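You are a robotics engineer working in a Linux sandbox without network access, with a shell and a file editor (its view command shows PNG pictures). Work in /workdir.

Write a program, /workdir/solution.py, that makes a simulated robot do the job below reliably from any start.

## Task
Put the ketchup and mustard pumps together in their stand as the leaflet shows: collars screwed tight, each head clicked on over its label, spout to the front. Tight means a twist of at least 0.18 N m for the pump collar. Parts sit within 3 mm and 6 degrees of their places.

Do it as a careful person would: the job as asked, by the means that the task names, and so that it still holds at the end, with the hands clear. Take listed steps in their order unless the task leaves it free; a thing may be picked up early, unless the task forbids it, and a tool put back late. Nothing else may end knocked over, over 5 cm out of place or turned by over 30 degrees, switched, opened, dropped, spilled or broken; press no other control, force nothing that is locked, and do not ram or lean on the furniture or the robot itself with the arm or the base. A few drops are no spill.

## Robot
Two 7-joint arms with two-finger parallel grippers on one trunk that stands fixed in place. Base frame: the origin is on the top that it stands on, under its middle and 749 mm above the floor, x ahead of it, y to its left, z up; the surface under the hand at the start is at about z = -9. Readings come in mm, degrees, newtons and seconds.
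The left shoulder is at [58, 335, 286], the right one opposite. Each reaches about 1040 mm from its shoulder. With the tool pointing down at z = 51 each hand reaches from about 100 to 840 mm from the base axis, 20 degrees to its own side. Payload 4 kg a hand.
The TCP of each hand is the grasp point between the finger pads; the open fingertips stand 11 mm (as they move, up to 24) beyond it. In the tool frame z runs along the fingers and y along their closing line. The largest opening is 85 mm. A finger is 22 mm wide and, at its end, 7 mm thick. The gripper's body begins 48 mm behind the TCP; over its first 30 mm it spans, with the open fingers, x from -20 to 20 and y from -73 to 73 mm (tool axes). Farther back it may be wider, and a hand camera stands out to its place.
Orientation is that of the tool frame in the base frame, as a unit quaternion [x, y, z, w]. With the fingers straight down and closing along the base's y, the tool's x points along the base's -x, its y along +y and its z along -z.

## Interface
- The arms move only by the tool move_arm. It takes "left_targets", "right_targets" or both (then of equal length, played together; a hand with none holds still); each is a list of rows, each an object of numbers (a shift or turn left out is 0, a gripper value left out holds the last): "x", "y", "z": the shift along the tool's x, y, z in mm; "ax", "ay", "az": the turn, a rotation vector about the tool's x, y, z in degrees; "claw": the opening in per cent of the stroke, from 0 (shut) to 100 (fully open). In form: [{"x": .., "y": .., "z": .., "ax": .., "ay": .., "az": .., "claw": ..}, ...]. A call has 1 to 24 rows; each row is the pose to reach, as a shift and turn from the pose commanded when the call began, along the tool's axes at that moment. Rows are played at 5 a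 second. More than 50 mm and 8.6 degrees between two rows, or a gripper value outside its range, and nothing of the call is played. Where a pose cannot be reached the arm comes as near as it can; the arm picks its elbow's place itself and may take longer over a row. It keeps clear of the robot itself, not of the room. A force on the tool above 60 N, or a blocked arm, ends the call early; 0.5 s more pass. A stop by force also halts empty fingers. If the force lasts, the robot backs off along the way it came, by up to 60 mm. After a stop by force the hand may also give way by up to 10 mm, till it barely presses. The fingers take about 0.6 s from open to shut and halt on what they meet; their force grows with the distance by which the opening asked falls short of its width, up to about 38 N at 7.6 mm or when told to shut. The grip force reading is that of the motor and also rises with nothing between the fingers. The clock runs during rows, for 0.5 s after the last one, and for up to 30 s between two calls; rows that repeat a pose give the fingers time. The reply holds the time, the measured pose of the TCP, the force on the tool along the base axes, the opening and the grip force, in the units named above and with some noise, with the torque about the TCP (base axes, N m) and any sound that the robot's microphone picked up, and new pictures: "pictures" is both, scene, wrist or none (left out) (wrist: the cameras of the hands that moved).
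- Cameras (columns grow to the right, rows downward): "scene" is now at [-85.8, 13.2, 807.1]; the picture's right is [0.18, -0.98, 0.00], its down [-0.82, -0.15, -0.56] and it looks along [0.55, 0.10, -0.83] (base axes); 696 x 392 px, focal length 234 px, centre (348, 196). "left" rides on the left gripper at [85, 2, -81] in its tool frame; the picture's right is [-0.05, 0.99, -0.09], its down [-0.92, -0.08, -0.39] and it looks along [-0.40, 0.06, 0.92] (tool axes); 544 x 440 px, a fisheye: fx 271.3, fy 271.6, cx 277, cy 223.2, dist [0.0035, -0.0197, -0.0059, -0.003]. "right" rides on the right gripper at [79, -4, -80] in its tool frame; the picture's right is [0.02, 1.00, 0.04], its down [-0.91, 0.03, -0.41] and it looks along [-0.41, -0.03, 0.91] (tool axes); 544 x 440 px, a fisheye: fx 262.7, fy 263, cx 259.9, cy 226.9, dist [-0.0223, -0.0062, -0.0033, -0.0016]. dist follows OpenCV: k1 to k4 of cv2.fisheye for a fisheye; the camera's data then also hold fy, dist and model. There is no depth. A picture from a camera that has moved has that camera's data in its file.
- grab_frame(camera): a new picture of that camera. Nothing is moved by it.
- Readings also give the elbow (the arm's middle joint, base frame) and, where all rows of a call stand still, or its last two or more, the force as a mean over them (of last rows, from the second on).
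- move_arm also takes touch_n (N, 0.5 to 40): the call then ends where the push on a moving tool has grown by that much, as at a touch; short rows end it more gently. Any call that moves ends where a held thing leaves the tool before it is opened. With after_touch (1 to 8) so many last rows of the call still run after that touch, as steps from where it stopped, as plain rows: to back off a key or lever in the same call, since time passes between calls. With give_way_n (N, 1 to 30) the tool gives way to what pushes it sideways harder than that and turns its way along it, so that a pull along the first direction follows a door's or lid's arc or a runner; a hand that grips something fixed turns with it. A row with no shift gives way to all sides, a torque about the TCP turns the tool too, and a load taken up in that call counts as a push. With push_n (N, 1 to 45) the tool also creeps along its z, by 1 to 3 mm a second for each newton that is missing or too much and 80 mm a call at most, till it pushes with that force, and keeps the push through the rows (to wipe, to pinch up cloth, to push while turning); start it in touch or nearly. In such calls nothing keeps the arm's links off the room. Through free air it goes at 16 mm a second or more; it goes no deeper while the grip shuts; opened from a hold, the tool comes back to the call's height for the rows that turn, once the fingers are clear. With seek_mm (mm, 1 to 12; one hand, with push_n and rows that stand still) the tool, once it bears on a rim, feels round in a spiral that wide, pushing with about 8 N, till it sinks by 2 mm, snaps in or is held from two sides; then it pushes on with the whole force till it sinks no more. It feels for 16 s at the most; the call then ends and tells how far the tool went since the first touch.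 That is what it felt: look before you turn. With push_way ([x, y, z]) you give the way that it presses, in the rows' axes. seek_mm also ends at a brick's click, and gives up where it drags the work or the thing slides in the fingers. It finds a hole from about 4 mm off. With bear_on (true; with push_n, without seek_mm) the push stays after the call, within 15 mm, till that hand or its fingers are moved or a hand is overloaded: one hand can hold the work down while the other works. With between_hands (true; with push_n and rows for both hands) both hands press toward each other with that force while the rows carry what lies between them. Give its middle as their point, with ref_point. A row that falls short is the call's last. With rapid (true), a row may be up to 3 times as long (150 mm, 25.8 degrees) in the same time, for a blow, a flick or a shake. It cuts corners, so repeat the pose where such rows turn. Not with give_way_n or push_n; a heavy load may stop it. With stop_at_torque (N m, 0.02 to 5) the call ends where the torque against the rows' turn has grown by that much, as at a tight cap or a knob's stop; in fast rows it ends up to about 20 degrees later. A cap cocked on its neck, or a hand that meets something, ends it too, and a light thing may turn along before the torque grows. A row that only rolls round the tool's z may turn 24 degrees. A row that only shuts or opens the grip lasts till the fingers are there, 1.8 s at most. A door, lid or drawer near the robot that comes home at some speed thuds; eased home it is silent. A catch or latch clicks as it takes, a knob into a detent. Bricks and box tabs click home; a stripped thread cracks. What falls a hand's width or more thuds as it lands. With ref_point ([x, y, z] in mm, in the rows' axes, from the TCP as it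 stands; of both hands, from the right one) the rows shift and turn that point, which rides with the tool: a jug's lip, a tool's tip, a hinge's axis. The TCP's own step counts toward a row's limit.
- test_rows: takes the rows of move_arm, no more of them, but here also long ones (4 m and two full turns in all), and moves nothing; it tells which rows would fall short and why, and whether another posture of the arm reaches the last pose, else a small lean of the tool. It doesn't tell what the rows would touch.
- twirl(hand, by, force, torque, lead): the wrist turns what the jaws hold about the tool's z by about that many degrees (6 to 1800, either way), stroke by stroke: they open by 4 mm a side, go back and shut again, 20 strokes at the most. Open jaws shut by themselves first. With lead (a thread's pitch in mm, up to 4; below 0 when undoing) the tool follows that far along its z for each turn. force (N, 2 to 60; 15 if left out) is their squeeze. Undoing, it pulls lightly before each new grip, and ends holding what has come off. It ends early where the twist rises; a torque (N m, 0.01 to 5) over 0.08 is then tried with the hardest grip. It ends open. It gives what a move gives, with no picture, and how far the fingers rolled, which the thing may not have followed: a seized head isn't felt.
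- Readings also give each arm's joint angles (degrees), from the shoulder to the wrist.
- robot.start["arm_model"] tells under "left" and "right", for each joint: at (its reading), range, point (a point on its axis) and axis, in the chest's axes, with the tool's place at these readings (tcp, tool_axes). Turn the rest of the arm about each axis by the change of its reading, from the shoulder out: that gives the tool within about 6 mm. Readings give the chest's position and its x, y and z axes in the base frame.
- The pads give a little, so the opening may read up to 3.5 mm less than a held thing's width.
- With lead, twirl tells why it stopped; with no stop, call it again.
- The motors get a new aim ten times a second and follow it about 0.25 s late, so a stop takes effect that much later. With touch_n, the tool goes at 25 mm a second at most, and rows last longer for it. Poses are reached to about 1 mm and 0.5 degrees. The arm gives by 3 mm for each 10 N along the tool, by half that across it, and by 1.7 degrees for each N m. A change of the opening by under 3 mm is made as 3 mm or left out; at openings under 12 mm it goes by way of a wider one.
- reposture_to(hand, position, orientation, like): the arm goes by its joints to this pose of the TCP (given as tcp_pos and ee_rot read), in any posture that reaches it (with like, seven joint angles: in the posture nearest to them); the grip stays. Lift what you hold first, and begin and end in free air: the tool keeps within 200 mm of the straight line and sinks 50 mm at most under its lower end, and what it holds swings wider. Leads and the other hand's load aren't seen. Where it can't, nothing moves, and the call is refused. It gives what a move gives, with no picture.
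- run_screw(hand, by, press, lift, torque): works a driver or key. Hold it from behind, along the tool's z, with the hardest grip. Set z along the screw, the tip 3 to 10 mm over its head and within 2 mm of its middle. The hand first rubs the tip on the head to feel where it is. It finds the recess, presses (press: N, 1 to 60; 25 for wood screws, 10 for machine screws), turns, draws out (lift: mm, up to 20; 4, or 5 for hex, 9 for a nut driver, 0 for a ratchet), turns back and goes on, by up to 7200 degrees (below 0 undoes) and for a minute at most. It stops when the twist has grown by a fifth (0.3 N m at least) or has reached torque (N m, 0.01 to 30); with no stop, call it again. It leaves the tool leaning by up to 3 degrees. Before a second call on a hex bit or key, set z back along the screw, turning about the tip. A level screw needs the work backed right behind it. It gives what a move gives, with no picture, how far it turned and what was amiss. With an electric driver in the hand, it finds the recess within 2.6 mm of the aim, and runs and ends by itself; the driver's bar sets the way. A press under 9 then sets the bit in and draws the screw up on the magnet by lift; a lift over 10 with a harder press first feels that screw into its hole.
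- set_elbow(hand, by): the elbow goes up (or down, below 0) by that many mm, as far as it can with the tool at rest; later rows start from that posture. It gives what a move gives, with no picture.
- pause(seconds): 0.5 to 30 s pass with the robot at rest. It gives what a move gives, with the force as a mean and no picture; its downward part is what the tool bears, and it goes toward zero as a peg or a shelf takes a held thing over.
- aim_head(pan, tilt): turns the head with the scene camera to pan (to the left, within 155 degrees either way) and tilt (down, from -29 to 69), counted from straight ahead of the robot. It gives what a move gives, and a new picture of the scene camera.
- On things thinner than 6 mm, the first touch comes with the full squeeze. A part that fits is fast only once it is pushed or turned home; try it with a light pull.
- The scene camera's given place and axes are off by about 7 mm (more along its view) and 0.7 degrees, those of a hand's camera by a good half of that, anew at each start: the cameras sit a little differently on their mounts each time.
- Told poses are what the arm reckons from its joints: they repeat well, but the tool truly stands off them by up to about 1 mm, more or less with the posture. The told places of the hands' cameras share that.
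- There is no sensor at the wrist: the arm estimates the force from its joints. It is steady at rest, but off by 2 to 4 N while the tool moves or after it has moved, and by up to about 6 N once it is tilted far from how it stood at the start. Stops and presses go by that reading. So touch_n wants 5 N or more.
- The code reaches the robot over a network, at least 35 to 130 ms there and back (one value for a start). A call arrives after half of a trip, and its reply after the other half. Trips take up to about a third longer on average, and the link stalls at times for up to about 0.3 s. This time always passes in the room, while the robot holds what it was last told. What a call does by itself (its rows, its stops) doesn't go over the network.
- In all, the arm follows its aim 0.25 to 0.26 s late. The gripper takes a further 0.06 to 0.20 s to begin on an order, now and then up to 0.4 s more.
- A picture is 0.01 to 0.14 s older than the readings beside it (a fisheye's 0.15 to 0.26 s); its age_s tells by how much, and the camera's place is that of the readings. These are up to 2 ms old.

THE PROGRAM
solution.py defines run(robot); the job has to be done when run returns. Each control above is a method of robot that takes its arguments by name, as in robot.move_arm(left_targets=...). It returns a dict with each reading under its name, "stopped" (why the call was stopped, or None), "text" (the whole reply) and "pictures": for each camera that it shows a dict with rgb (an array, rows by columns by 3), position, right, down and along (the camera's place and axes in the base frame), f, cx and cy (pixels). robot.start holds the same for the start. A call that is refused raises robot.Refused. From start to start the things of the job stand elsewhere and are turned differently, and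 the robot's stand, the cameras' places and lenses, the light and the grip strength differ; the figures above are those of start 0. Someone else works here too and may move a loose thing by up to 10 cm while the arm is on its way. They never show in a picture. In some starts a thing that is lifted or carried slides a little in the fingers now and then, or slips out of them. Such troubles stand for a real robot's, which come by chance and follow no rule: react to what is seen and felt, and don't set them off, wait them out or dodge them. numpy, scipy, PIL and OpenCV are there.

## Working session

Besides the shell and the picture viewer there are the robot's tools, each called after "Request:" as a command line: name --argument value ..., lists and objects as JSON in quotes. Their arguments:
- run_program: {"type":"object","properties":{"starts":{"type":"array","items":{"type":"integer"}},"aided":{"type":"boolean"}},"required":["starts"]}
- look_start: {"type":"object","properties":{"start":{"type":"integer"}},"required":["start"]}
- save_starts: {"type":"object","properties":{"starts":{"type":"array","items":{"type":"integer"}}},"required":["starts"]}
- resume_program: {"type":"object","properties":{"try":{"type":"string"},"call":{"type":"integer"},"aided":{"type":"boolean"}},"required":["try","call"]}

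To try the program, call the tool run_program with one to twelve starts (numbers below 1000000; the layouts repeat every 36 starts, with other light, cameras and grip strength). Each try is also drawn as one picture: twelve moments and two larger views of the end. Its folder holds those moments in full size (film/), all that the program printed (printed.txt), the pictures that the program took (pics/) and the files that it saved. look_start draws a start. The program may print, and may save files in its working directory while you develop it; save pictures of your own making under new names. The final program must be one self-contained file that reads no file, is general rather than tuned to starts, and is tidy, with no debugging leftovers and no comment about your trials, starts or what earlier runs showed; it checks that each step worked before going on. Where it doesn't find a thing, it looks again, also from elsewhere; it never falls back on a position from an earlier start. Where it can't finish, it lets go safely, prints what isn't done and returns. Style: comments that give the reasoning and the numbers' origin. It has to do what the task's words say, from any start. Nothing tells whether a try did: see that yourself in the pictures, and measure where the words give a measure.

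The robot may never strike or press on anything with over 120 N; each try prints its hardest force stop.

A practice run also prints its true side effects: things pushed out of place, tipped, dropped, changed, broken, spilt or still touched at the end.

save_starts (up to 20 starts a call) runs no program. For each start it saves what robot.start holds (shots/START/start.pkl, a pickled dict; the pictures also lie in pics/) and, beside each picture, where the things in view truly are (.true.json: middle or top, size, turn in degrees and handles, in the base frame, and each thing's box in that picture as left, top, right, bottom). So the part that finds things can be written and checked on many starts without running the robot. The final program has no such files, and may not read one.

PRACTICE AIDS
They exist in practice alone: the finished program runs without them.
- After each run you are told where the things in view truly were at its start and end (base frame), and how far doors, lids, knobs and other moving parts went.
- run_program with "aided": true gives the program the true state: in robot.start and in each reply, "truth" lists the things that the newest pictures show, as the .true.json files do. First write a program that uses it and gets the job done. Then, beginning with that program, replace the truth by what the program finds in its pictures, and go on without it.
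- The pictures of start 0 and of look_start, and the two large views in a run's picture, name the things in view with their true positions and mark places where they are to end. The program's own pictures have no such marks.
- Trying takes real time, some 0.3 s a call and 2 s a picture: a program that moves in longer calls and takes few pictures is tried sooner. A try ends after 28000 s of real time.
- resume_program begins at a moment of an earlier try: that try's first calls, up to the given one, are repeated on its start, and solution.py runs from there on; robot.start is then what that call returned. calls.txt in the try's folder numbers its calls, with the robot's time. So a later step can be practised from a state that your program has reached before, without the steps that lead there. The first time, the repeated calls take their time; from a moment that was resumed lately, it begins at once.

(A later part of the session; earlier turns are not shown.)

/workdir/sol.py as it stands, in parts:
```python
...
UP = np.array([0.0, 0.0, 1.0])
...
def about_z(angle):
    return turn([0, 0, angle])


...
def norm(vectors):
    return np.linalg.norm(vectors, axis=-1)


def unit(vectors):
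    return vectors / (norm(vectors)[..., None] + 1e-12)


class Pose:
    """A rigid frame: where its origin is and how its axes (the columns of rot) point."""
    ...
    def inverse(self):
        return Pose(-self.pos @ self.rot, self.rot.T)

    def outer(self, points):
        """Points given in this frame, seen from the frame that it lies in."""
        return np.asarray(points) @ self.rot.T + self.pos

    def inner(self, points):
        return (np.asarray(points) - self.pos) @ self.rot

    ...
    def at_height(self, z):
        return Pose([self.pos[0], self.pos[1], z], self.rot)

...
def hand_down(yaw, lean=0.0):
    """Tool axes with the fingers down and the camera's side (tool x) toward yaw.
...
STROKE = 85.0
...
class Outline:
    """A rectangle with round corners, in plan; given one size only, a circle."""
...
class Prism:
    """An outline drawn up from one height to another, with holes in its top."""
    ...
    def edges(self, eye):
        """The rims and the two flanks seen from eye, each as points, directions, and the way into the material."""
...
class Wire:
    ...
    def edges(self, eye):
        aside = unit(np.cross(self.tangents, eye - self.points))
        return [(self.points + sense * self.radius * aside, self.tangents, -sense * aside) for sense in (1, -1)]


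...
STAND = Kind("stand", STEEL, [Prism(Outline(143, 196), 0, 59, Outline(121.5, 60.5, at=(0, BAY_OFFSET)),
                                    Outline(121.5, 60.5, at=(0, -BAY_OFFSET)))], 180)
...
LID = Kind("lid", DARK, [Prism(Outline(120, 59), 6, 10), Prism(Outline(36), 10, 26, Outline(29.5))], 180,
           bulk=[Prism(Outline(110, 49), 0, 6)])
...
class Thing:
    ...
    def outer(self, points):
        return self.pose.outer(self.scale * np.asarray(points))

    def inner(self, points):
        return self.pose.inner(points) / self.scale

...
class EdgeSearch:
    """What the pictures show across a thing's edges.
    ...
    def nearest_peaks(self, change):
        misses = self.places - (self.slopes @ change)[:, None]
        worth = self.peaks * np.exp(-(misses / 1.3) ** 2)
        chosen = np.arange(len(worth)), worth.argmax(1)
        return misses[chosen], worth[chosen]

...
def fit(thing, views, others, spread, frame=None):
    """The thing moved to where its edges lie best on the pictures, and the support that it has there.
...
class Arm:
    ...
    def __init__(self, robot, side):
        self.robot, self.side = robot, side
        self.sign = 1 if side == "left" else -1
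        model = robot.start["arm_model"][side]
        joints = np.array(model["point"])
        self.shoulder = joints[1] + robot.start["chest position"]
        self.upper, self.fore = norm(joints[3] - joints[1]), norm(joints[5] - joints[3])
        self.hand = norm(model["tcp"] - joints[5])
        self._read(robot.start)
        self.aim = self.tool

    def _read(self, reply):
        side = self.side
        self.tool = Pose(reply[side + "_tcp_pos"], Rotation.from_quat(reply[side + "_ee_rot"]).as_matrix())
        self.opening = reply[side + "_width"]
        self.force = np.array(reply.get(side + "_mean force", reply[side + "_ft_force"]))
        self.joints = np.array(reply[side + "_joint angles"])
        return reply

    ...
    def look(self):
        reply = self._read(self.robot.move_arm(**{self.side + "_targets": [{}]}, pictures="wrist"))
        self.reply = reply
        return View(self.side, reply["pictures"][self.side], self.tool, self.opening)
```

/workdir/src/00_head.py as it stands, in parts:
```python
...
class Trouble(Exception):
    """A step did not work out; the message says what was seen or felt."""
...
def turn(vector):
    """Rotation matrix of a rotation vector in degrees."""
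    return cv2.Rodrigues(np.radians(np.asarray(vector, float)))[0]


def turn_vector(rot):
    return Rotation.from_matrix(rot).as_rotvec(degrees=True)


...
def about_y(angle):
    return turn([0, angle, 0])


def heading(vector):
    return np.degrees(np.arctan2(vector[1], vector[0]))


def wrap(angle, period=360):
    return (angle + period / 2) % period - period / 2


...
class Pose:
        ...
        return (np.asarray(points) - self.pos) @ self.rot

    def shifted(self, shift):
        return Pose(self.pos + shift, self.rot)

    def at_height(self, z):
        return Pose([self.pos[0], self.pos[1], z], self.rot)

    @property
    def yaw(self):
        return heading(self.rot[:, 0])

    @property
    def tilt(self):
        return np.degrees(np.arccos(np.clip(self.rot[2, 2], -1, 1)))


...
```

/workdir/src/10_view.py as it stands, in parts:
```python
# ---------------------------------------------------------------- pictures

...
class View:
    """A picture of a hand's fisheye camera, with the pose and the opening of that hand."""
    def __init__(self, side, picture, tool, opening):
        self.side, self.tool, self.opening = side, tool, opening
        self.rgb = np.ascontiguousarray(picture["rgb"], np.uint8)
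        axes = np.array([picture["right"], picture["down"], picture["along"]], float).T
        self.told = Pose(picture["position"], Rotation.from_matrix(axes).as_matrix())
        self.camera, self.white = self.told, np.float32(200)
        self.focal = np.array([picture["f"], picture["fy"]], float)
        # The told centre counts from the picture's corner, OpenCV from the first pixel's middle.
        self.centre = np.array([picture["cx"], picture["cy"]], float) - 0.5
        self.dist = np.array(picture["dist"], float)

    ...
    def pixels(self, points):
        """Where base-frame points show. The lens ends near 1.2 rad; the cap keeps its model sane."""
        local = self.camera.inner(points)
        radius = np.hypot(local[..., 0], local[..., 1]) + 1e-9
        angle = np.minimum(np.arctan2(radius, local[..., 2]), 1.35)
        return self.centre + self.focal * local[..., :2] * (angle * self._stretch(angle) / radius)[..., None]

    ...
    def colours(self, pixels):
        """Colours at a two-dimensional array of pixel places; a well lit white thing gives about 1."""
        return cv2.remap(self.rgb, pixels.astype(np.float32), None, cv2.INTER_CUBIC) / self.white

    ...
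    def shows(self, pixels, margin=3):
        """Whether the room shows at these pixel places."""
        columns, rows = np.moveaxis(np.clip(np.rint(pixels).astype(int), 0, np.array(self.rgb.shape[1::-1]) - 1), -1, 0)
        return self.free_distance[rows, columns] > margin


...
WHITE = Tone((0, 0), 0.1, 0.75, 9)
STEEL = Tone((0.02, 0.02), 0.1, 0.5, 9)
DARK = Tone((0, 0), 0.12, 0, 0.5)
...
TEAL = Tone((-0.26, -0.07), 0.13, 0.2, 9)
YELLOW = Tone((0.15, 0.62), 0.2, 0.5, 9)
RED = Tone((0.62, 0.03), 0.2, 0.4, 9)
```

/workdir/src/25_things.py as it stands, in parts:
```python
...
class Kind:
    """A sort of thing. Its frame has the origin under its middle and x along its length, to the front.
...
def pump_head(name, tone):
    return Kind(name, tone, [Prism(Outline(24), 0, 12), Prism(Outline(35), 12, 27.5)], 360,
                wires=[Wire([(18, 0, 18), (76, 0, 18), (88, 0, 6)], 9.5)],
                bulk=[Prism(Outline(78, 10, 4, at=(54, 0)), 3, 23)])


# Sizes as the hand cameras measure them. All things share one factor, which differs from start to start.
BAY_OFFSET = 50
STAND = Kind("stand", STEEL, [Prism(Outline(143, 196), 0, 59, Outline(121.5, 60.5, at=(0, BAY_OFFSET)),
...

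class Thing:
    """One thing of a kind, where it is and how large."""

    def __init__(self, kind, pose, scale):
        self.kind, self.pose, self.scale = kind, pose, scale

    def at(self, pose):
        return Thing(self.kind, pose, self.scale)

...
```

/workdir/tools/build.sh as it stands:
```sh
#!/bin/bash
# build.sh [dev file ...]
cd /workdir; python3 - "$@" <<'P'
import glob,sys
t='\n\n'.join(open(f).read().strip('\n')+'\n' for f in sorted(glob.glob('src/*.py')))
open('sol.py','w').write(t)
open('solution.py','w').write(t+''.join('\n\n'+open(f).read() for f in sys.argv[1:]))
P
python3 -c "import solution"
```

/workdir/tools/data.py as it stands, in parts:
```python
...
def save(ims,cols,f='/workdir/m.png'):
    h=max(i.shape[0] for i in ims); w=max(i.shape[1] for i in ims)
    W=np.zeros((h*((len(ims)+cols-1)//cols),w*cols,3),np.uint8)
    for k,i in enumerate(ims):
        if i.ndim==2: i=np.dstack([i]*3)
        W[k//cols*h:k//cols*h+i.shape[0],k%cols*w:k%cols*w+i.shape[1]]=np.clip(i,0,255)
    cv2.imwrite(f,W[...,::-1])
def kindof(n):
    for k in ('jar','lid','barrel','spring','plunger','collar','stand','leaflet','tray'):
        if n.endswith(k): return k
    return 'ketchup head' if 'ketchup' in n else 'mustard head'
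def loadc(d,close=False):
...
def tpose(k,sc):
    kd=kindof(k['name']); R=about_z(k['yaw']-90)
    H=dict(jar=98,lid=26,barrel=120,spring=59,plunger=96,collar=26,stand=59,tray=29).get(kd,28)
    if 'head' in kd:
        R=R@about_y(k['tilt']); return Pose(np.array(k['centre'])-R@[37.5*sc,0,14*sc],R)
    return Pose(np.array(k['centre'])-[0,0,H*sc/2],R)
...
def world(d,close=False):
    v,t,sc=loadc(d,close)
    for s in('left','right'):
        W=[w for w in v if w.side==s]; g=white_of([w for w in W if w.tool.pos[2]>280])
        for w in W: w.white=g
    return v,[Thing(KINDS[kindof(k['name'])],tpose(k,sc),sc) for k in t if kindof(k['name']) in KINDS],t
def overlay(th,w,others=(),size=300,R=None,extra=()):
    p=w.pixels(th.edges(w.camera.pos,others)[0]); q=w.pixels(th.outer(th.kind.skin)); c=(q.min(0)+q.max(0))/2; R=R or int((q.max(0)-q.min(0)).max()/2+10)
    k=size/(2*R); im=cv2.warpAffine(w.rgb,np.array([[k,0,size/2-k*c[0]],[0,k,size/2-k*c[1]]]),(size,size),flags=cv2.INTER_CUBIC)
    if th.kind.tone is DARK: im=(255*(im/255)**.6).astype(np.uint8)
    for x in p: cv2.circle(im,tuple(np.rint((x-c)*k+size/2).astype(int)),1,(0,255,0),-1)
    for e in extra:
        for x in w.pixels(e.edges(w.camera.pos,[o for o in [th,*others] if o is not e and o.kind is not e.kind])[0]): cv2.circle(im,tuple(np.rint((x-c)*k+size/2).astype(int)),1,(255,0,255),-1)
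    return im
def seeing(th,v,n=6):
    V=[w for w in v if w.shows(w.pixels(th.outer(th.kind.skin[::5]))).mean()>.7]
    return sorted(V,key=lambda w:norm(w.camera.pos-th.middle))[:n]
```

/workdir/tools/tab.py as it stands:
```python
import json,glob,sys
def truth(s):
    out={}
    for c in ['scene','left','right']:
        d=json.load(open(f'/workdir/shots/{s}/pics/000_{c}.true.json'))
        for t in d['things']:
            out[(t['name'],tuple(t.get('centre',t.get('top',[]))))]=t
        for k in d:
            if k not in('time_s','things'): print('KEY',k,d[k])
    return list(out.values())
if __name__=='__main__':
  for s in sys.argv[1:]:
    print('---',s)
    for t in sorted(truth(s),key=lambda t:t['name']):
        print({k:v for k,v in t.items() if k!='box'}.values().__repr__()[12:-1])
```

View /workdir/m.png

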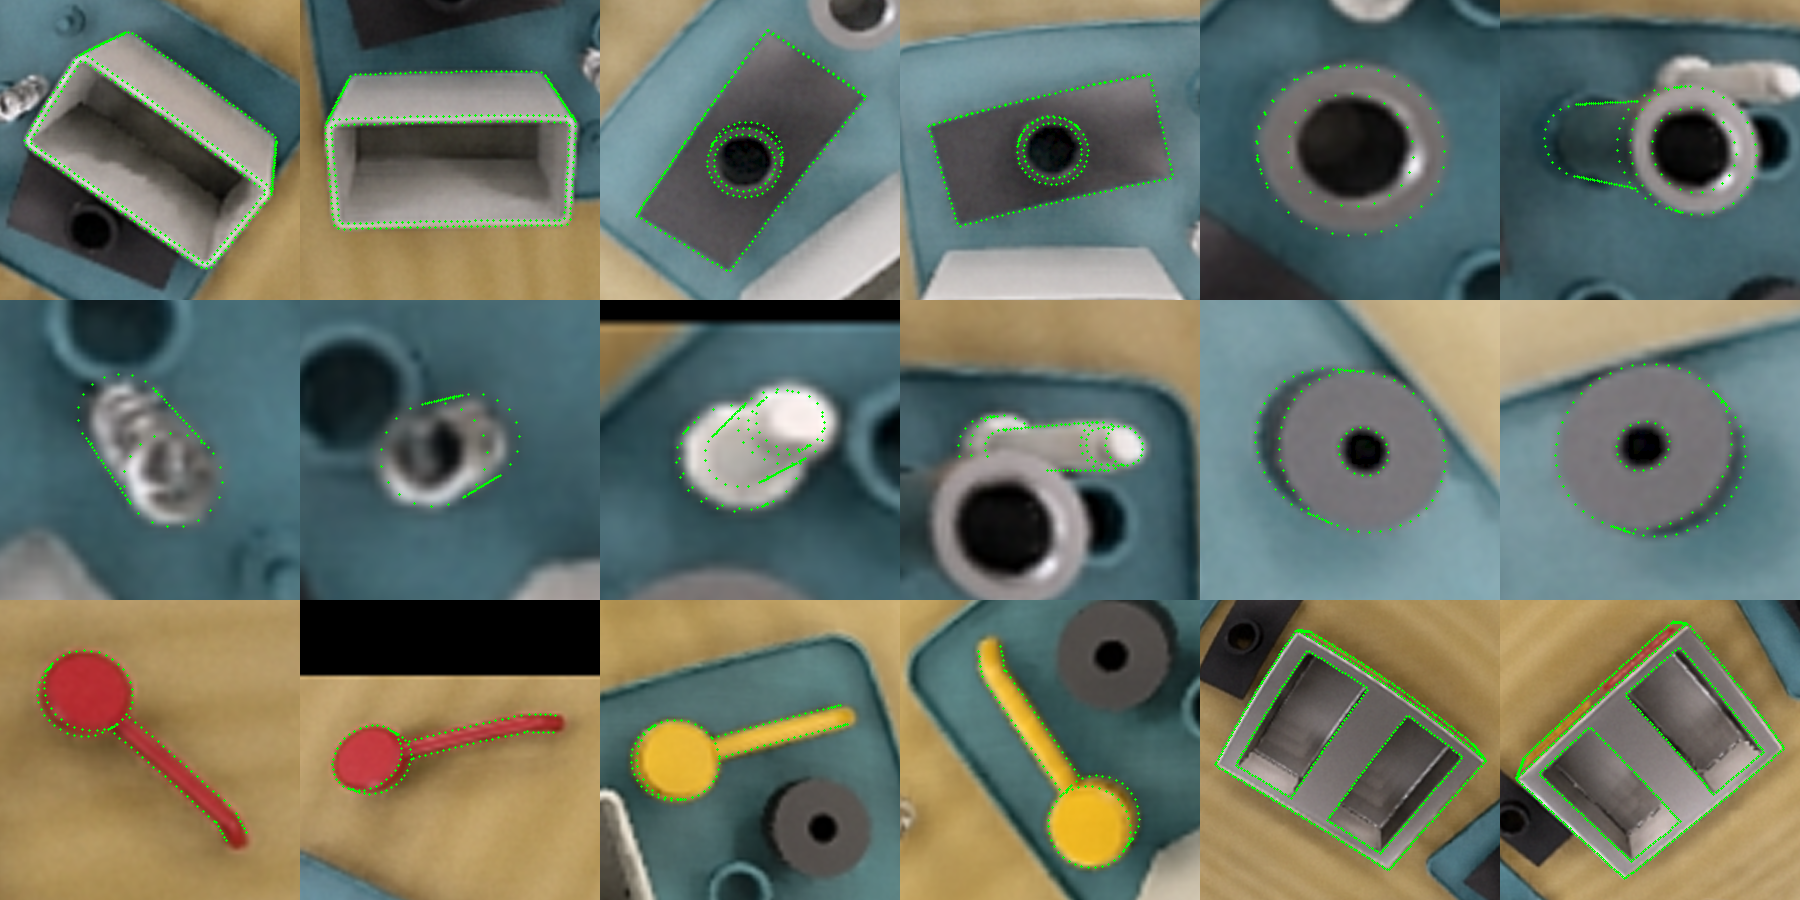

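```bash
cd /workdir && cat > tools/dims.py <<'E'
import sys; sys.path.insert(0,'/workdir/tools')
from data import *
G={}
for d in sorted(glob.glob('runs/010*')):
    v,T,_=world(d,True)
    for th in T:
        V=seeing(th,v,9); O=[o for o in T if o is not th]
        if len(V)<2: continue
        f,s=fit(th,V,O,[1,1,0,0,0,1*(th.kind.symmetry>0),0])
        for w in V:
            S=EdgeSearch(f,[w],O,f.pose,5)
            p,t,inw=f.edges(w.camera.pos,O); ok=w.shows(w.pixels(p),2); p,t=p[ok],t[ok]
            if not len(p): continue
            m,wo=S.nearest_peaks(np.zeros(7)); t=t@f.pose.rot; q=f.inner(p)
            out=np.where(abs(t[:,2:])>.9,unit(q*[1,1,0]),np.cross(t,UP))
            for i in range(len(p)):
                g=int(S.group[i]); side=''
                if th.kind.symmetry==180 and (th.kind is not LID or abs(q[i,:2]).max()>22):
                    side=('x' if abs(out[i,0])>.99 else 'y' if abs(out[i,1])>.99 else 'c')
                    if th.kind is STAND and side!='c': side+='%d'%(q[i,0] if side=='x' else abs(q[i,1]))
                    elif side!='c': side+='%d'%abs(q[i,int(side=='y')]+1e-3*np.sign(q[i,int(side=='y')]))
                else: side='r%.1f'%(norm(q[i,:2])+.001)
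                if 'head' in th.kind.name and norm(q[i,:2])>18.1:
                    key=('head','spout',int(q[i,0]>76)); o=-inw[ok][i]@f.pose.rot
                else: key=(th.kind.name.split()[-1],'flank' if abs(t[i,2])>.9 else 'z%.1f'%abs(q[i,2]),side); o=out[i]
                G.setdefault(key,[]).append((S.slopes[i,:3]@o,S.slopes[i,2],m[i],wo[i],S.weights[i]))
for k in sorted(G,key=str):
    a=np.array(G[k]); w=a[:,3]*a[:,4]; A=a[:,:2]; x=np.linalg.solve((A.T*w)@A+np.eye(2),(A.T*w)@a[:,2])
    print(k,'n %d worth %.2f dr %.2f dz %.2f'%(a[:,4].sum(),w.sum()/a[:,4].sum(),*x))
E
python3 tools/dims.py
```

```text
('barrel', 'flank', 'r13.0') n 4172 worth 0.26 dr -0.33 dz -0.00
('barrel', 'flank', 'r16.5') n 739 worth 0.47 dr -0.10 dz 0.00
('barrel', 'z0.0', 'r13.0') n 1775 worth 0.15 dr -0.39 dz 0.88
('barrel', 'z108.0', 'r16.5') n 2926 worth 0.23 dr -0.16 dz 0.34
('barrel', 'z120.0', 'r11.0') n 3815 worth 0.47 dr -0.13 dz -0.08
('barrel', 'z120.0', 'r16.5') n 5739 worth 0.60 dr 0.05 dz 0.12
('collar', 'flank', 'r22.5') n 1103 worth 0.45 dr 0.11 dz 0.00
('collar', 'z0.0', 'r22.5') n 3273 worth 0.43 dr 0.06 dz 1.19
('collar', 'z26.0', 'r22.5') n 7254 worth 0.58 dr -0.04 dz -0.20
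('collar', 'z26.0', 'r6.7') n 2958 worth 0.67 dr -0.54 dz -0.30
('head', 'flank', 'r12.0') n 11 worth 0.32 dr -0.30 dz 0.00
('head', 'flank', 'r17.5') n 649 worth 0.52 dr 0.05 dz 0.00
('head', 'spout', 0) n 5525 worth 0.64 dr 0.02 dz -0.09
('head', 'spout', 1) n 992 worth 0.64 dr -0.08 dz 0.08
('head', 'z0.0', 'r12.0') n 557 worth 0.47 dr -0.42 dz 0.59
('head', 'z12.0', 'r17.5') n 2467 worth 0.44 dr -0.33 dz 0.38
('head', 'z27.5', 'r17.5') n 5154 worth 0.47 dr 0.13 dz -1.77
('jar', 'flank', 'c') n 4824 worth 0.69 dr -0.33 dz 0.00
('jar', 'z0.0', 'c') n 394 worth 0.25 dr -0.67 dz 1.38
('jar', 'z0.0', 'x58') n 1627 worth 0.52 dr 0.14 dz 2.34
('jar', 'z0.0', 'y28') n 4303 worth 0.51 dr 0.16 dz 2.38
('jar', 'z98.0', 'c') n 846 worth 0.55 dr -0.43 dz -0.33
('jar', 'z98.0', 'x56') n 4696 worth 0.56 dr -0.14 dz -0.28
('jar', 'z98.0', 'x58') n 4672 worth 0.59 dr 0.02 dz 0.15
('jar', 'z98.0', 'y25') n 11175 worth 0.59 dr -0.09 dz 0.03
('jar', 'z98.0', 'y28') n 11129 worth 0.61 dr 0.05 dz 0.04
('lid', 'flank', 'c') n 119 worth 0.30 dr -0.65 dz -0.00
('lid', 'flank', 'r18.0') n 699 worth 0.40 dr 0.08 dz 0.00
('lid', 'z10.0', 'c') n 264 worth 0.24 dr -0.47 dz -0.90
('lid', 'z10.0', 'r18.0') n 2815 worth 0.60 dr 0.07 dz 0.41
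('lid', 'z10.0', 'x60') n 5178 worth 0.56 dr -0.09 dz -0.46
('lid', 'z10.0', 'y29') n 10990 worth 0.58 dr -0.05 dz -0.65
('lid', 'z26.0', 'r14.7') n 4627 worth 0.46 dr -0.80 dz -0.14
('lid', 'z26.0', 'r18.0') n 5662 worth 0.50 dr 0.12 dz -0.32
('lid', 'z6.0', 'c') n 175 worth 0.17 dr -0.54 dz 0.47
('lid', 'z6.0', 'x60') n 2237 worth 0.50 dr -0.18 dz 0.56
('lid', 'z6.0', 'y29') n 5524 worth 0.52 dr -0.17 dz 0.66
('plunger', 'flank', 'r10.0') n 476 worth 0.67 dr -0.19 dz 0.00
('plunger', 'flank', 'r4.5') n 722 worth 0.51 dr 0.33 dz 0.00
('plunger', 'flank', 'r5.9') n 3522 worth 0.66 dr 0.25 dz -0.00
('plunger', 'z0.0', 'r10.0') n 1630 worth 0.30 dr -0.36 dz 0.94
('plunger', 'z12.0', 'r10.0') n 2475 worth 0.75 dr 0.02 dz -0.36
('plunger', 'z12.0', 'r5.8') n 1595 worth 0.40 dr -0.12 dz 0.03
('plunger', 'z84.0', 'r4.5') n 1997 worth 0.20 dr 0.15 dz 0.30
('plunger', 'z84.0', 'r5.8') n 2557 worth 0.40 dr 0.22 dz 0.85
('plunger', 'z96.0', 'r4.5') n 3418 worth 0.57 dr -0.01 dz -0.40
('spring', 'flank', 'r9.0') n 2605 worth 0.43 dr -0.37 dz 0.00
('spring', 'z0.0', 'r9.0') n 1436 worth 0.29 dr -0.47 dz 0.57
('spring', 'z59.0', 'r9.0') n 3147 worth 0.42 dr -0.21 dz -0.60
('stand', 'flank', 'c') n 1013 worth 0.18 dr -0.73 dz 0.00
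('stand', 'z0.0', 'x-71') n 183 worth 0.37 dr -0.47 dz -0.13
('stand', 'z0.0', 'x71') n 2883 worth 0.14 dr -0.68 dz -0.65
('stand', 'z0.0', 'y97') n 1506 worth 0.13 dr -0.59 dz -0.56
('stand', 'z59.0', 'c') n 255 worth 0.15 dr -0.46 dz -0.56
('stand', 'z59.0', 'x-60') n 2451 worth 0.45 dr -0.34 dz -0.63
('stand', 'z59.0', 'x-71') n 4096 worth 0.47 dr -0.33 dz -1.42
('stand', 'z59.0', 'x60') n 2719 worth 0.52 dr -0.55 dz -0.22
('stand', 'z59.0', 'x71') n 4395 worth 0.66 dr -0.52 dz -1.58
('stand', 'z59.0', 'y19') n 5736 worth 0.66 dr 0.08 dz 0.32
('stand', 'z59.0', 'y80') n 5493 worth 0.39 dr -1.22 dz -0.20
('stand', 'z59.0', 'y97') n 6286 worth 0.54 dr -0.37 dz -0.69
```

```bash
cd /workdir && cat > /tmp/a.py <<'E'
import sys; sys.path.insert(0,'/workdir/tools')
from data import *
K=3.5
y,x=np.meshgrid(np.arange(110,-110,-1/K),np.arange(85,-85,-1/K))
yy,zz=np.meshgrid(np.arange(110,-110,-1/K),np.arange(75,-10,-1/K))
Zs=(53,55.5,58); A={z:[] for z in Zs}; F={69:[],71.5:[]}; TR={0:[],1:[]}
for d in sorted(glob.glob('runs/010*')):
    v,T,t=world(d); th=[q for q in T if q.kind is STAND][0]
    for w in seeing(th,v,5):
        for z in Zs: A[z].append(w.colours(w.pixels(th.outer(np.stack([x,y,0*x+z],-1)))).astype(np.float16))
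    for w in seeing(th,v,20):
        if th.inner(w.camera.pos)[0]>170:
            for f in F: F[f].append(w.colours(w.pixels(th.outer(np.stack([0*yy+f,yy,zz],-1)))))
    for k in t:
        if 'tray' in k['name']:
            P=tpose(k,th.scale)
            for w in sorted(v,key=lambda w:norm(w.camera.pos-P.pos))[:5]:
                p=w.pixels(P.outer(th.scale*np.stack([x*1.75,y*1.75,0*x+29],-1)))
                if w.shows(p).mean()>.75: TR['ketchup' in k['name']].append(w.colours(p).astype(np.float16))
m=lambda L: np.mean(L,0,dtype=np.float32)*220
save([m(A[z]) for z in Zs]+[np.vstack([m(F[f]) for f in F])]+[m(TR[i]) for i in TR],3)
E
python3 /tmp/a.py
```

```text
(no output)
```

View /workdir/m.png

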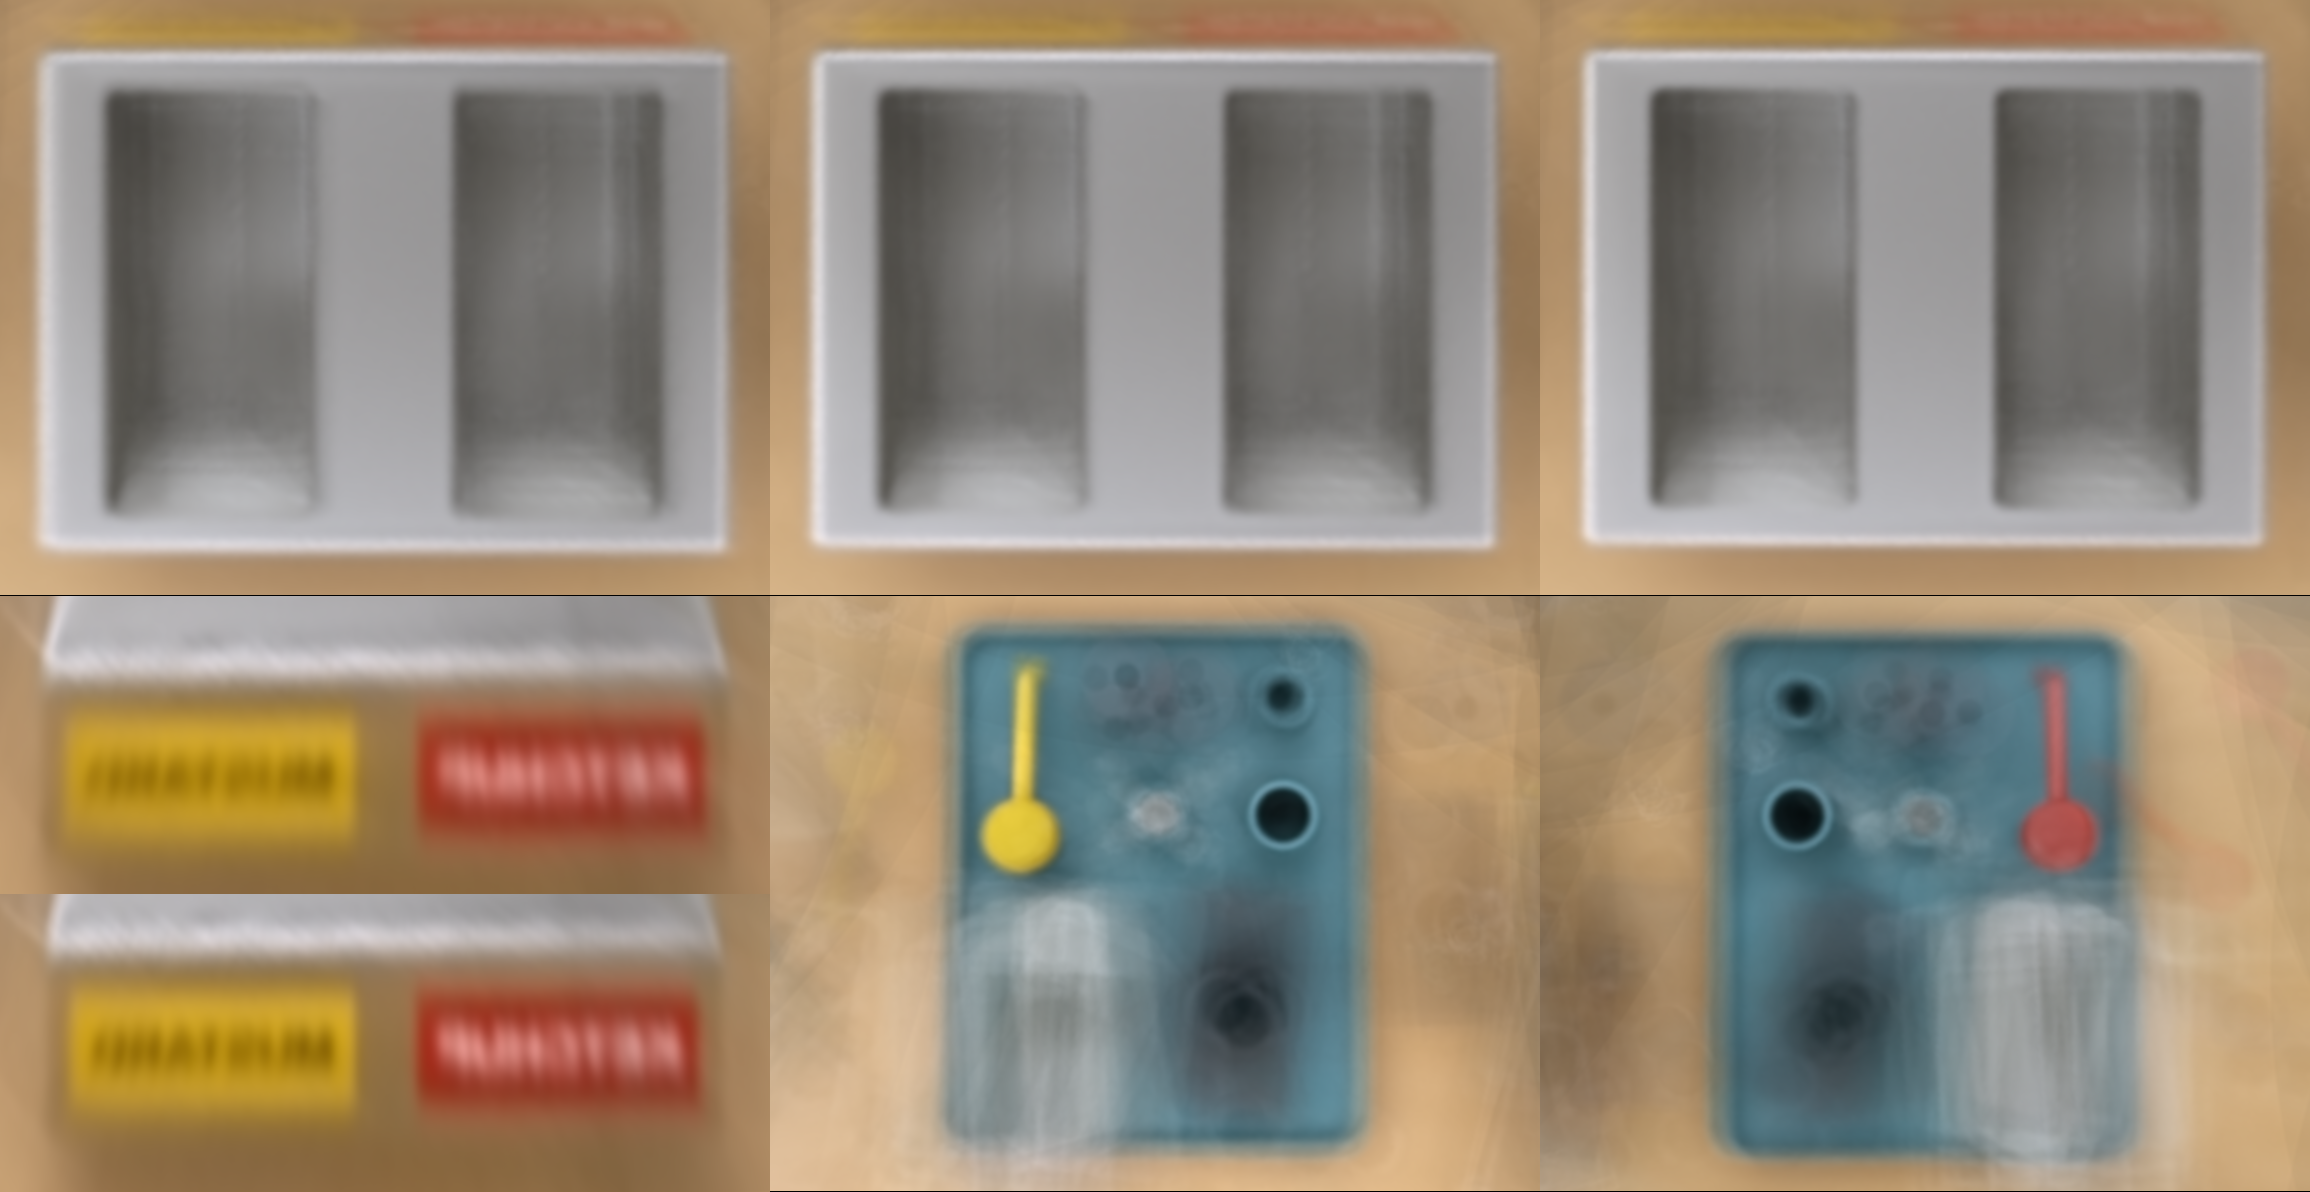

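```bash
cd /workdir && python3 - <<'E'
p='src/25_things.py'; s=open(p).read()
a=s.index("BAY_OFFSET = 50"); b=s.index("class Thing")
s=s[:a]+'''BAYS = [Outline(120, 59.2, 2, at=(0, side * 49.2)) for side in (1, -1)]
STAND = Kind("stand", STEEL, [Prism(Outline(141.5, 195), 0, 57), Prism(Outline(137, 190.5), 57, 59, *BAYS)], 180)
JAR = Kind("jar", WHITE, [Prism(Outline(118, 57, 5), 2.4, 98, Outline(112, 51, 2))], 180)
LID = Kind("lid", DARK, [Prism(Outline(119.8, 58.8), 6.2, 9.2), Prism(Outline(36.2), 9.8, 25.7, Outline(27.8))], 180,
           bulk=[Prism(Outline(110, 49), 0, 6)])
BARREL = Kind("barrel", STEEL, [Prism(Outline(25.5), 1, 108), Prism(Outline(33), 108, 120, Outline(21.8))])
SPRING = Kind("spring", STEEL, [Prism(Outline(17.3), 0.5, 58.5)])
PLUNGER = Kind("plunger", WHITE, [Prism(Outline(19.8), 1, 11.8), Prism(Outline(12), 11.8, 85), Prism(Outline(9.3), 85, 95.7)])
COLLAR = Kind("collar", DARK, [Prism(Outline(45), 1, 25.8, Outline(12.5))])
MUSTARD_HEAD, KETCHUP_HEAD = pump_head("mustard head", YELLOW), pump_head("ketchup head", RED)
WIDE_SOCKET = Kind("tray socket", TEAL, [Prism(Outline(34), 0, 25, Outline(28))])
NARROW_SOCKET = Kind("tray socket", TEAL, [Prism(Outline(27), 0, 16, Outline(21))])


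'''+s[b:]
s=s.replace("[Prism(Outline(24), 0, 12), Prism(Outline(35), 12, 27.5)], 360,","[Prism(Outline(23.5), 0, 12), Prism(Outline(35), 12, 25.5), Prism(Outline(31), 25.5, 27.5)], 360,")
open(p,'w').write(s)
E
tools/build.sh; cat > /tmp/a.py <<'E'
import sys; sys.path.insert(0,'/workdir/tools')
from data import *
from tab import truth
im=np.full((700,1000,3),255,np.uint8); px=lambda p:(int(500-p[1]*.6),int(640-p[0]*.6))
for sh in (335,-335):
    for r in (60,300,500,700): cv2.circle(im,px((58,sh)),int(r*.6),(200,200,200))
col=dict(jar=(0,0,255),lid=(0,0,0),barrel=(120,120,120),spring=(255,0,255),plunger=(0,200,200),collar=(0,150,0))
for s in range(20):
    for k in truth(s):
        kd=kindof(k['name'])
        if kd in('leaflet','stand'):
            R=about_z(k['yaw']); q=[px(np.array(k['centre'])+R@[a*k['size'][0]/2,b*k['size'][1]/2,0]) for a,b in((1,1),(1,-1),(-1,-1),(-1,1))]
            cv2.polylines(im,[np.array(q)],True,(255,150,0) if kd=='leaflet' else (150,150,255))
            if kd=='leaflet': print(s,k['size'],k['yaw'],end='; ')
        elif kd!='tray': cv2.circle(im,px(k['centre']),3,col.get(kd,(255,0,0)),-1)
save([im],1)
E
python3 /tmp/a.py
```

```text
0 [419.0, 192.0, 265.0] 116.0; 1 [390.0, 179.0, 246.0] 122.0; 2 [415.0, 190.0, 262.0] 86.0; 3 [400.0, 183.0, 253.0] 123.0; 4 [406.0, 186.0, 256.0] 85.0; 5 [408.0, 187.0, 258.0] 150.0; 8 [411.0, 188.0, 259.0] 130.0; 9 [413.0, 189.0, 261.0] 94.0; 10 [403.0, 185.0, 255.0] 141.0; 13 [411.0, 188.0, 259.0] 86.0; 14 [419.0, 192.0, 265.0] 142.0; 15 [397.0, 182.0, 251.0] 120.0; 16 [394.0, 181.0, 249.0] 149.0; 17 [416.0, 191.0, 263.0] 93.0; 18 [417.0, 191.0, 264.0] 84.0; 19 [398.0, 182.0, 251.0] 143.0; 
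```

View /workdir/m.png

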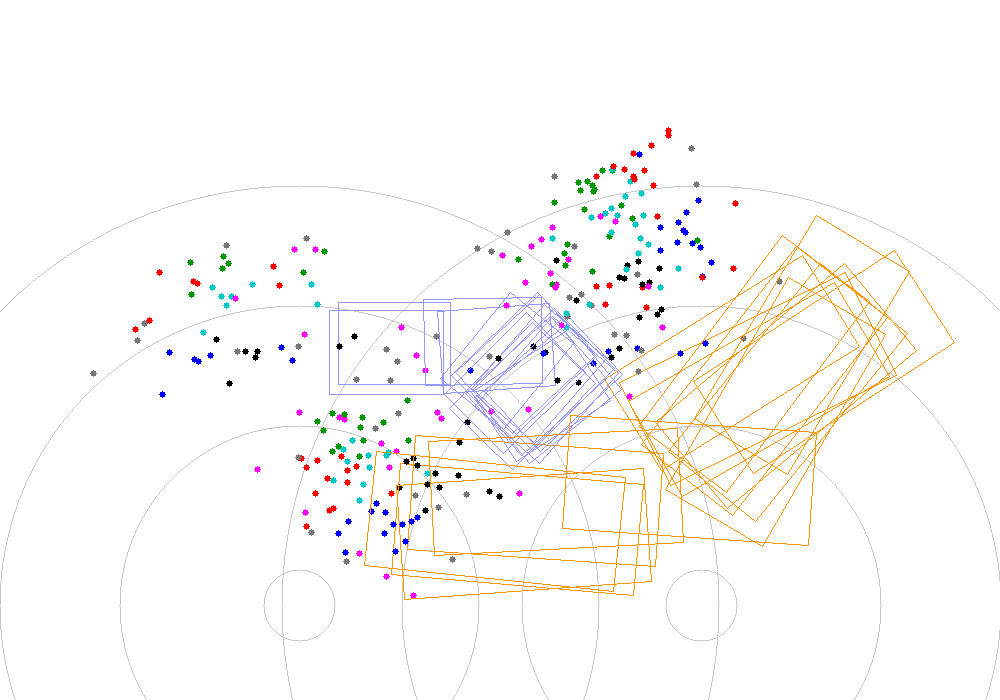

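```bash
cd /workdir
cat > /tmp/a.py <<'E'
import sys,copy; sys.path.insert(0,'/workdir/tools')
from data import *
from tab import truth
v,t,sc=loadc('runs/010_start37')
SUR=[(-12,290,0,0),(-45,290,-35,0),(-42,470,-70,8),(-38,610,0,-10),(-20,610,25,-12),(-2,610,-10,-15),(22,600,0,-5),(28,470,70,8),(5,440,-85,0),(-18,420,85,0),(-12,560,0,15)]
x,y=np.meshgrid(np.arange(1000,-50,-5),np.arange(850,-750,-5),indexing='ij'); ims=[]
P=[k['centre'] for s in range(20) for k in truth(s) if kindof(k['name']) not in('leaflet','tray')]
for z in (20,115):
    n=np.zeros(x.shape)
    for side,s in(('left',1),('right',-1)):
        w0=[w for w in v if w.side==side][0]; w0.free_distance
        for az,r,tw,lean in SUR:
            R=hand_down(s*(az+tw),lean); wr=np.array([58,335*s,0])+about_z(s*az)[:,0]*r; T=Pose(wr+R[:,2]*309.5,R).at_height(315)
            if z==20 and s==1: print(T.pos)
            w=copy.copy(w0); w.camera=T@w0.tool.inverse()@w0.camera
            Q=np.stack([x,y,0*x+z],-1); n+=w.shows(w.pixels(Q),12)*(norm(Q-w.camera.pos)<520)
    im=cv2.applyColorMap((np.clip(n,0,8)*31).astype(np.uint8),cv2.COLORMAP_VIRIDIS)[...,::-1]; im=cv2.resize(im,None,fx=2,fy=2,interpolation=0)
    for c in P: cv2.circle(im,(int((850-c[1])*.4),int((1000-c[0])*.4)),1,(255,0,0),-1)
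    print(np.bincount([int(n[int((1000-c[0])/5),int((850-c[1])/5)]) for c in P])); ims.append(im)
save(ims,2)
E
python3 /tmp/a.py
```

```text
[341.66 274.71 315.  ]
[263.06 129.94 315.  ]
[423.41  60.45 315.  ]
[581.04 -73.64 315.  ]
[695.32 131.98 315.  ]
[745.98 297.06 315.  ]
[639.32 569.87 315.  ]
[478.98 513.   315.  ]
[496.33 373.35 315.  ]
[457.44 205.21 315.  ]
[527.41 235.22 315.  ]
[ 0  1  1  8 31 51 52 58 47 20  8 10  4  3  1]
[ 0  1  4 15 25 39 33 73 39 25 29  6  6]
```

View /workdir/m.png

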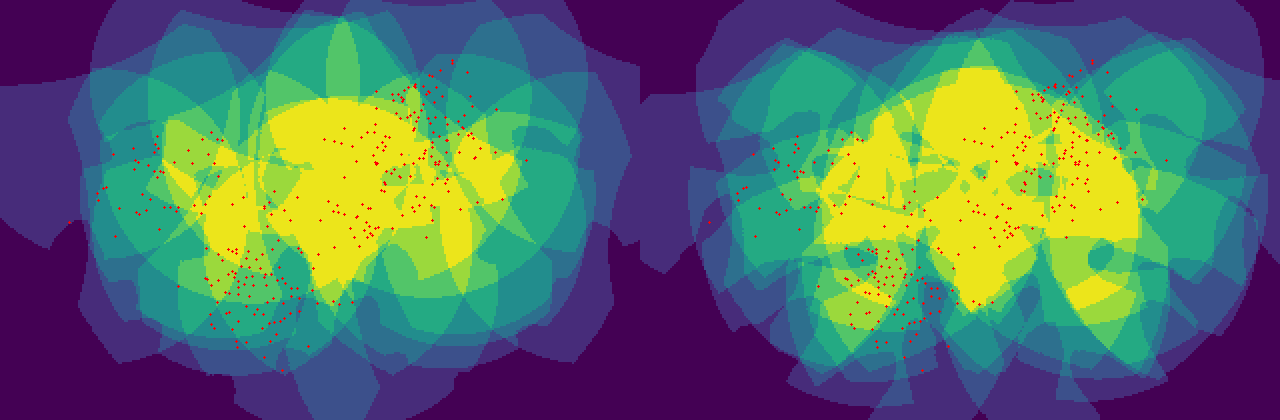

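```bash
cd /workdir && ls runs/010_start37 && ls runs/010_start37/pics | head -4 && df -h . | tail -1 && du -sh runs && python3 - <<'E'
p='src/00_head.py'; s=open(p).read()
s=s.replace('''    @property
    def yaw(self):''','''    def toward(self, other, share):
        """The pose that lies so much of the way to another."""
        return Pose(self.pos + share * (other.pos - self.pos), self.rot @ turn(share * turn_vector(self.rot.T @ other.rot)))

    def angle_to(self, other):
        return np.degrees(np.arccos(np.clip(((self.rot * other.rot).sum() - 1) / 2, -1, 1)))

    @property
    def yaw(self):''')
open(p,'w').write(s)
E
cat > src/50_arm.py <<'E'
# ---------------------------------------------------------------- arms

SPAN = (256, 724)   # shoulder to wrist: the elbow's stops allow 243 to 735
JOINT_LIMITS = np.array([170, 120, 170, 145, 165, 112, 165])    # the told ranges, less a reserve


class Arm:
    """One arm with its hand and camera: its latest readings and its ways of moving."""

    def __init__(self, robot, side):
        self.robot, self.side = robot, side
        self.sign = 1 if side == "left" else -1
        model = robot.start["arm_model"][side]
        joints = np.array(model["point"])
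        self.shoulder = joints[1] + robot.start["chest position"]
        self.upper, self.fore = norm(joints[3] - joints[1]), norm(joints[5] - joints[3])
        self.hand = norm(model["tcp"] - joints[5])
        self.camera_error, self.white = Pose(), None
        self._read(robot.start)

    def _read(self, reply):
        side = self.side
        self.tool = Pose(reply[side + "_tcp_pos"], Rotation.from_quat(reply[side + "_ee_rot"]).as_matrix())
        self.opening = reply[side + "_width"]
        self.joints = np.array(reply[side + "_joint angles"])
        return reply

    # Reckoning

    def wrist(self, pose):
        """The wrist's middle, seen from the shoulder."""
        return pose.pos - self.hand * pose.rot[:, 2] - self.shoulder

    def posture(self, pose):
        """The joint angles for a pose within the span, with the elbow straight above the line to the wrist."""
        wrist, a, b = self.wrist(pose), self.upper, self.fore
        span = np.clip(norm(wrist), a - b + 1, a + b - 1)
        elbow = 180 - np.degrees(np.arccos((a * a + b * b - span * span) / (2 * a * b)))
        lift = np.degrees(np.arccos(unit(wrist)[2]) - np.arccos((a * a + span * span - b * b) / (2 * a * span)))
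        rest = (about_z(heading(wrist)) @ about_y(lift + elbow)).T @ pose.rot
        twist, roll = heading(rest[:, 2]), heading([rest[2, 0], -rest[2, 1]])
        bend = np.degrees(np.arccos(np.clip(rest[2, 2], -1, 1)))
        return np.array([-self.sign * heading(wrist), lift, 0, elbow, self.sign * twist, bend, self.sign * roll])

    def reaches(self, path):
        """Whether all poses of a path are in reach, with no joint at its stop or flipping over between two."""
        if not all(SPAN[0] <= norm(self.wrist(pose)) <= SPAN[1] for pose in path):
            return False
        postures = np.array([self.posture(pose) for pose in path])
        return (abs(postures) < JOINT_LIMITS).all() and (abs(np.diff(postures, axis=0)) < 60).all()

    def eased(self, pose):
        """The pose, tipped about the TCP just enough (20 degrees at most) to bring it into reach. For free air."""
        for _ in range(20):
            wrist = self.wrist(pose)
            excess = norm(wrist) - np.clip(norm(wrist), *SPAN)
            if not excess:
                break
            pose = Pose(pose.pos, turn(np.sign(excess) * unit(np.cross(wrist, UP))) @ pose.rot)
        return pose

    def polar(self, azimuth, radius, z, rot):
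        """A pose counted round the shoulder; rot is for an azimuth of 0."""
        return Pose(self.shoulder * [1, 1, 0], about_z(azimuth)) @ Pose([radius, 0, z], rot)

    def arc(self, start, end):
        """A path that swings round the shoulder, so that it neither folds the arm up nor winds the wrist past its stop."""
        ends = []
        for pose in (start, end):
            out = (pose.pos - self.shoulder)[:2]
            ends.append([heading(out), norm(out), pose.pos[2], wrap(pose.yaw - heading(out)),
                         *turn_vector(hand_down(pose.yaw).T @ pose.rot)])
        count = 2 + int(max(norm(end.pos - start.pos) / 35, abs(ends[1][3] - ends[0][3]) / 15))
        return [self.eased(self.polar(azimuth, radius, z, hand_down(roll) @ turn(tip)))
                for azimuth, radius, z, roll, *tip in np.linspace(*ends, count)]

    # Moving

    def play(self, poses, opening=None, **options):
        """One call with a row for each pose. The rows count from the measured pose, which takes out any sag."""
        rows = []
        for pose in poses:
            step = self.tool.inverse() @ pose
            row = dict(zip(("x", "y", "z", "ax", "ay", "az"), np.r_[step.pos, turn_vector(step.rot)].round(3).tolist()))
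            rows.append(row if opening is None else {**row, "claw": float(np.clip(100 * opening / STROKE, 0, 100))})
        return self._read(self.robot.move_arm(**{self.side + "_targets": rows}, **options))

    def follow(self, path, step=42, opening=None):
        """Go along a path through free air, at most step mm a row, starting and stopping softly."""
        path = [self.tool, *path]
        run = np.cumsum([0] + [max(norm(b.pos - a.pos) / step, a.angle_to(b) / 7.8, 1e-6) for a, b in zip(path, path[1:])])
        calls = int(np.ceil(run[-1] / 22))
        count = int(np.ceil(run[-1] / calls)) + 2
        speed = np.minimum(np.minimum(np.arange(1, count + 1), np.arange(count, 0, -1)), 3)
        for call in range(calls):
            marks = np.interp((call + np.cumsum(speed) / speed.sum()) * run[-1] / calls, run, np.arange(len(path))) - 1e-9
            poses = [path[int(mark)].toward(path[int(mark) + 1], mark % 1) for mark in marks]
            reply = self.play(poses, opening)
            if reply["stopped"] or norm(self.tool.pos - poses[-1].pos) > 15:
                raise Trouble(f"the {self.side} arm did not get through: {reply['stopped'] or 'it fell short'}")

    def set_opening(self, opening):
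        self.play([self.tool] * 2, opening)

    def unwind(self):
        """Back to the elbow-up posture, if rows near the arm's own foot have twisted it. For free air."""
        like = self.posture(self.tool)
        if abs(self.joints - like).max() > 30:
            self._read(self.robot.reposture_to(hand=self.side, position=self.tool.pos.tolist(), like=like.tolist(),
                                               orientation=Rotation.from_matrix(self.tool.rot).as_quat().tolist()))

    def look(self):
        """A picture at rest: the row that stands still outlasts the picture's age."""
        picture = self.play([self.tool], pictures="wrist")["pictures"][self.side]
        return self.corrected(View(self.side, picture, self.tool, self.opening))

    def corrected(self, view):
        view.camera, view.white = view.told @ self.camera_error, self.white
        return view
E
sed -i 's/self.camera, self.white = self.told, np.float32(200)/self.camera, self.white = self.told, None/' src/10_view.py
cat > dev/survey1.py <<'E'
import pickle,time
np.set_printoptions(suppress=True,precision=1,linewidth=200)
SURVEY=[(-18,420,85,0),(-12,560,0,15),(5,440,-85,0),(-12,300,0,0),(-42,290,-15,0),(-52,340,-90,0),(-42,470,-70,8),(-38,610,0,-10),(-20,610,25,-12),(-2,610,-10,-15),(20,600,0,-5),(38,540,15,0),(28,470,70,8)]
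def run(robot):
    arms=[Arm(robot,'left'),Arm(robot,'right')]
    log=[]; truth={}; F=open('log.txt','w')
    for a in arms:
        s=a.sign; a.follow([a.tool.at_height(315)])
        for az,r,tw,lean in SURVEY:
            R=hand_down(s*tw,lean); p=(a.polar(s*az,r,0,R)@Pose([0,0,a.hand])).at_height(315)
            path=a.arc(a.tool,p)
            try: a.follow(path)
            except Trouble as e: print(e)
            e0=a.tool.pos-p.pos
            r=a.play([a.tool],pictures='wrist')
            print(a.side,r['t'],a.reaches(path),e0,a.tool.pos-p.pos,turn_vector(a.tool.rot@p.rot.T),a.joints-a.posture(p),file=F)
            log.append(dict(side=a.side,pic=r['pictures'][a.side],pos=a.tool.pos,rot=a.tool.rot,w=a.opening))
            for t in r['truth']: truth[t['name'],tuple(t['centre'])]=t
        for p in (Pose([75,145,80],hand_down(0,35)),Pose([75,145,80],hand_down(90,0)),Pose([120,150,80],hand_down(0,0)),Pose([140,80,130],hand_down(-60,0))):
            rows=[]
            for q in a.arc(a.tool,p.at_height(300))[::2]+a.arc(p.at_height(300),p)[::-2][::-1]:
                st=a.tool.inverse()@q; rows.append(dict(zip(("x", "y", "z", "ax", "ay", "az"), np.r_[st.pos, turn_vector(st.rot)].round(3).tolist())))
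            t=time.time()
            try: r=robot.test_rows(**{a.side+'_targets':rows}); print(p.pos,a.reaches([p]),len(rows),time.time()-t,{k:v for k,v in r.items() if k not in('truth','pictures')},file=F)
            except robot.Refused as e: print('REF',e,file=F)
        a.follow(a.arc(a.tool,a.polar(42*s,420,330,hand_down(0)))); a.unwind()
    pickle.dump(dict(log=log,truth=list(truth.values())),open('survey.pkl','wb'))
E
tools/build.sh dev/survey1.py
```

```text
calls.txt
film
film.png
pics
printed.txt
solution.py
survey.pkl
000_left.json
000_left.png
000_right.json
000_right.png
/dev/vda        252G  2.0G   80G   3% /
489M	runs
```

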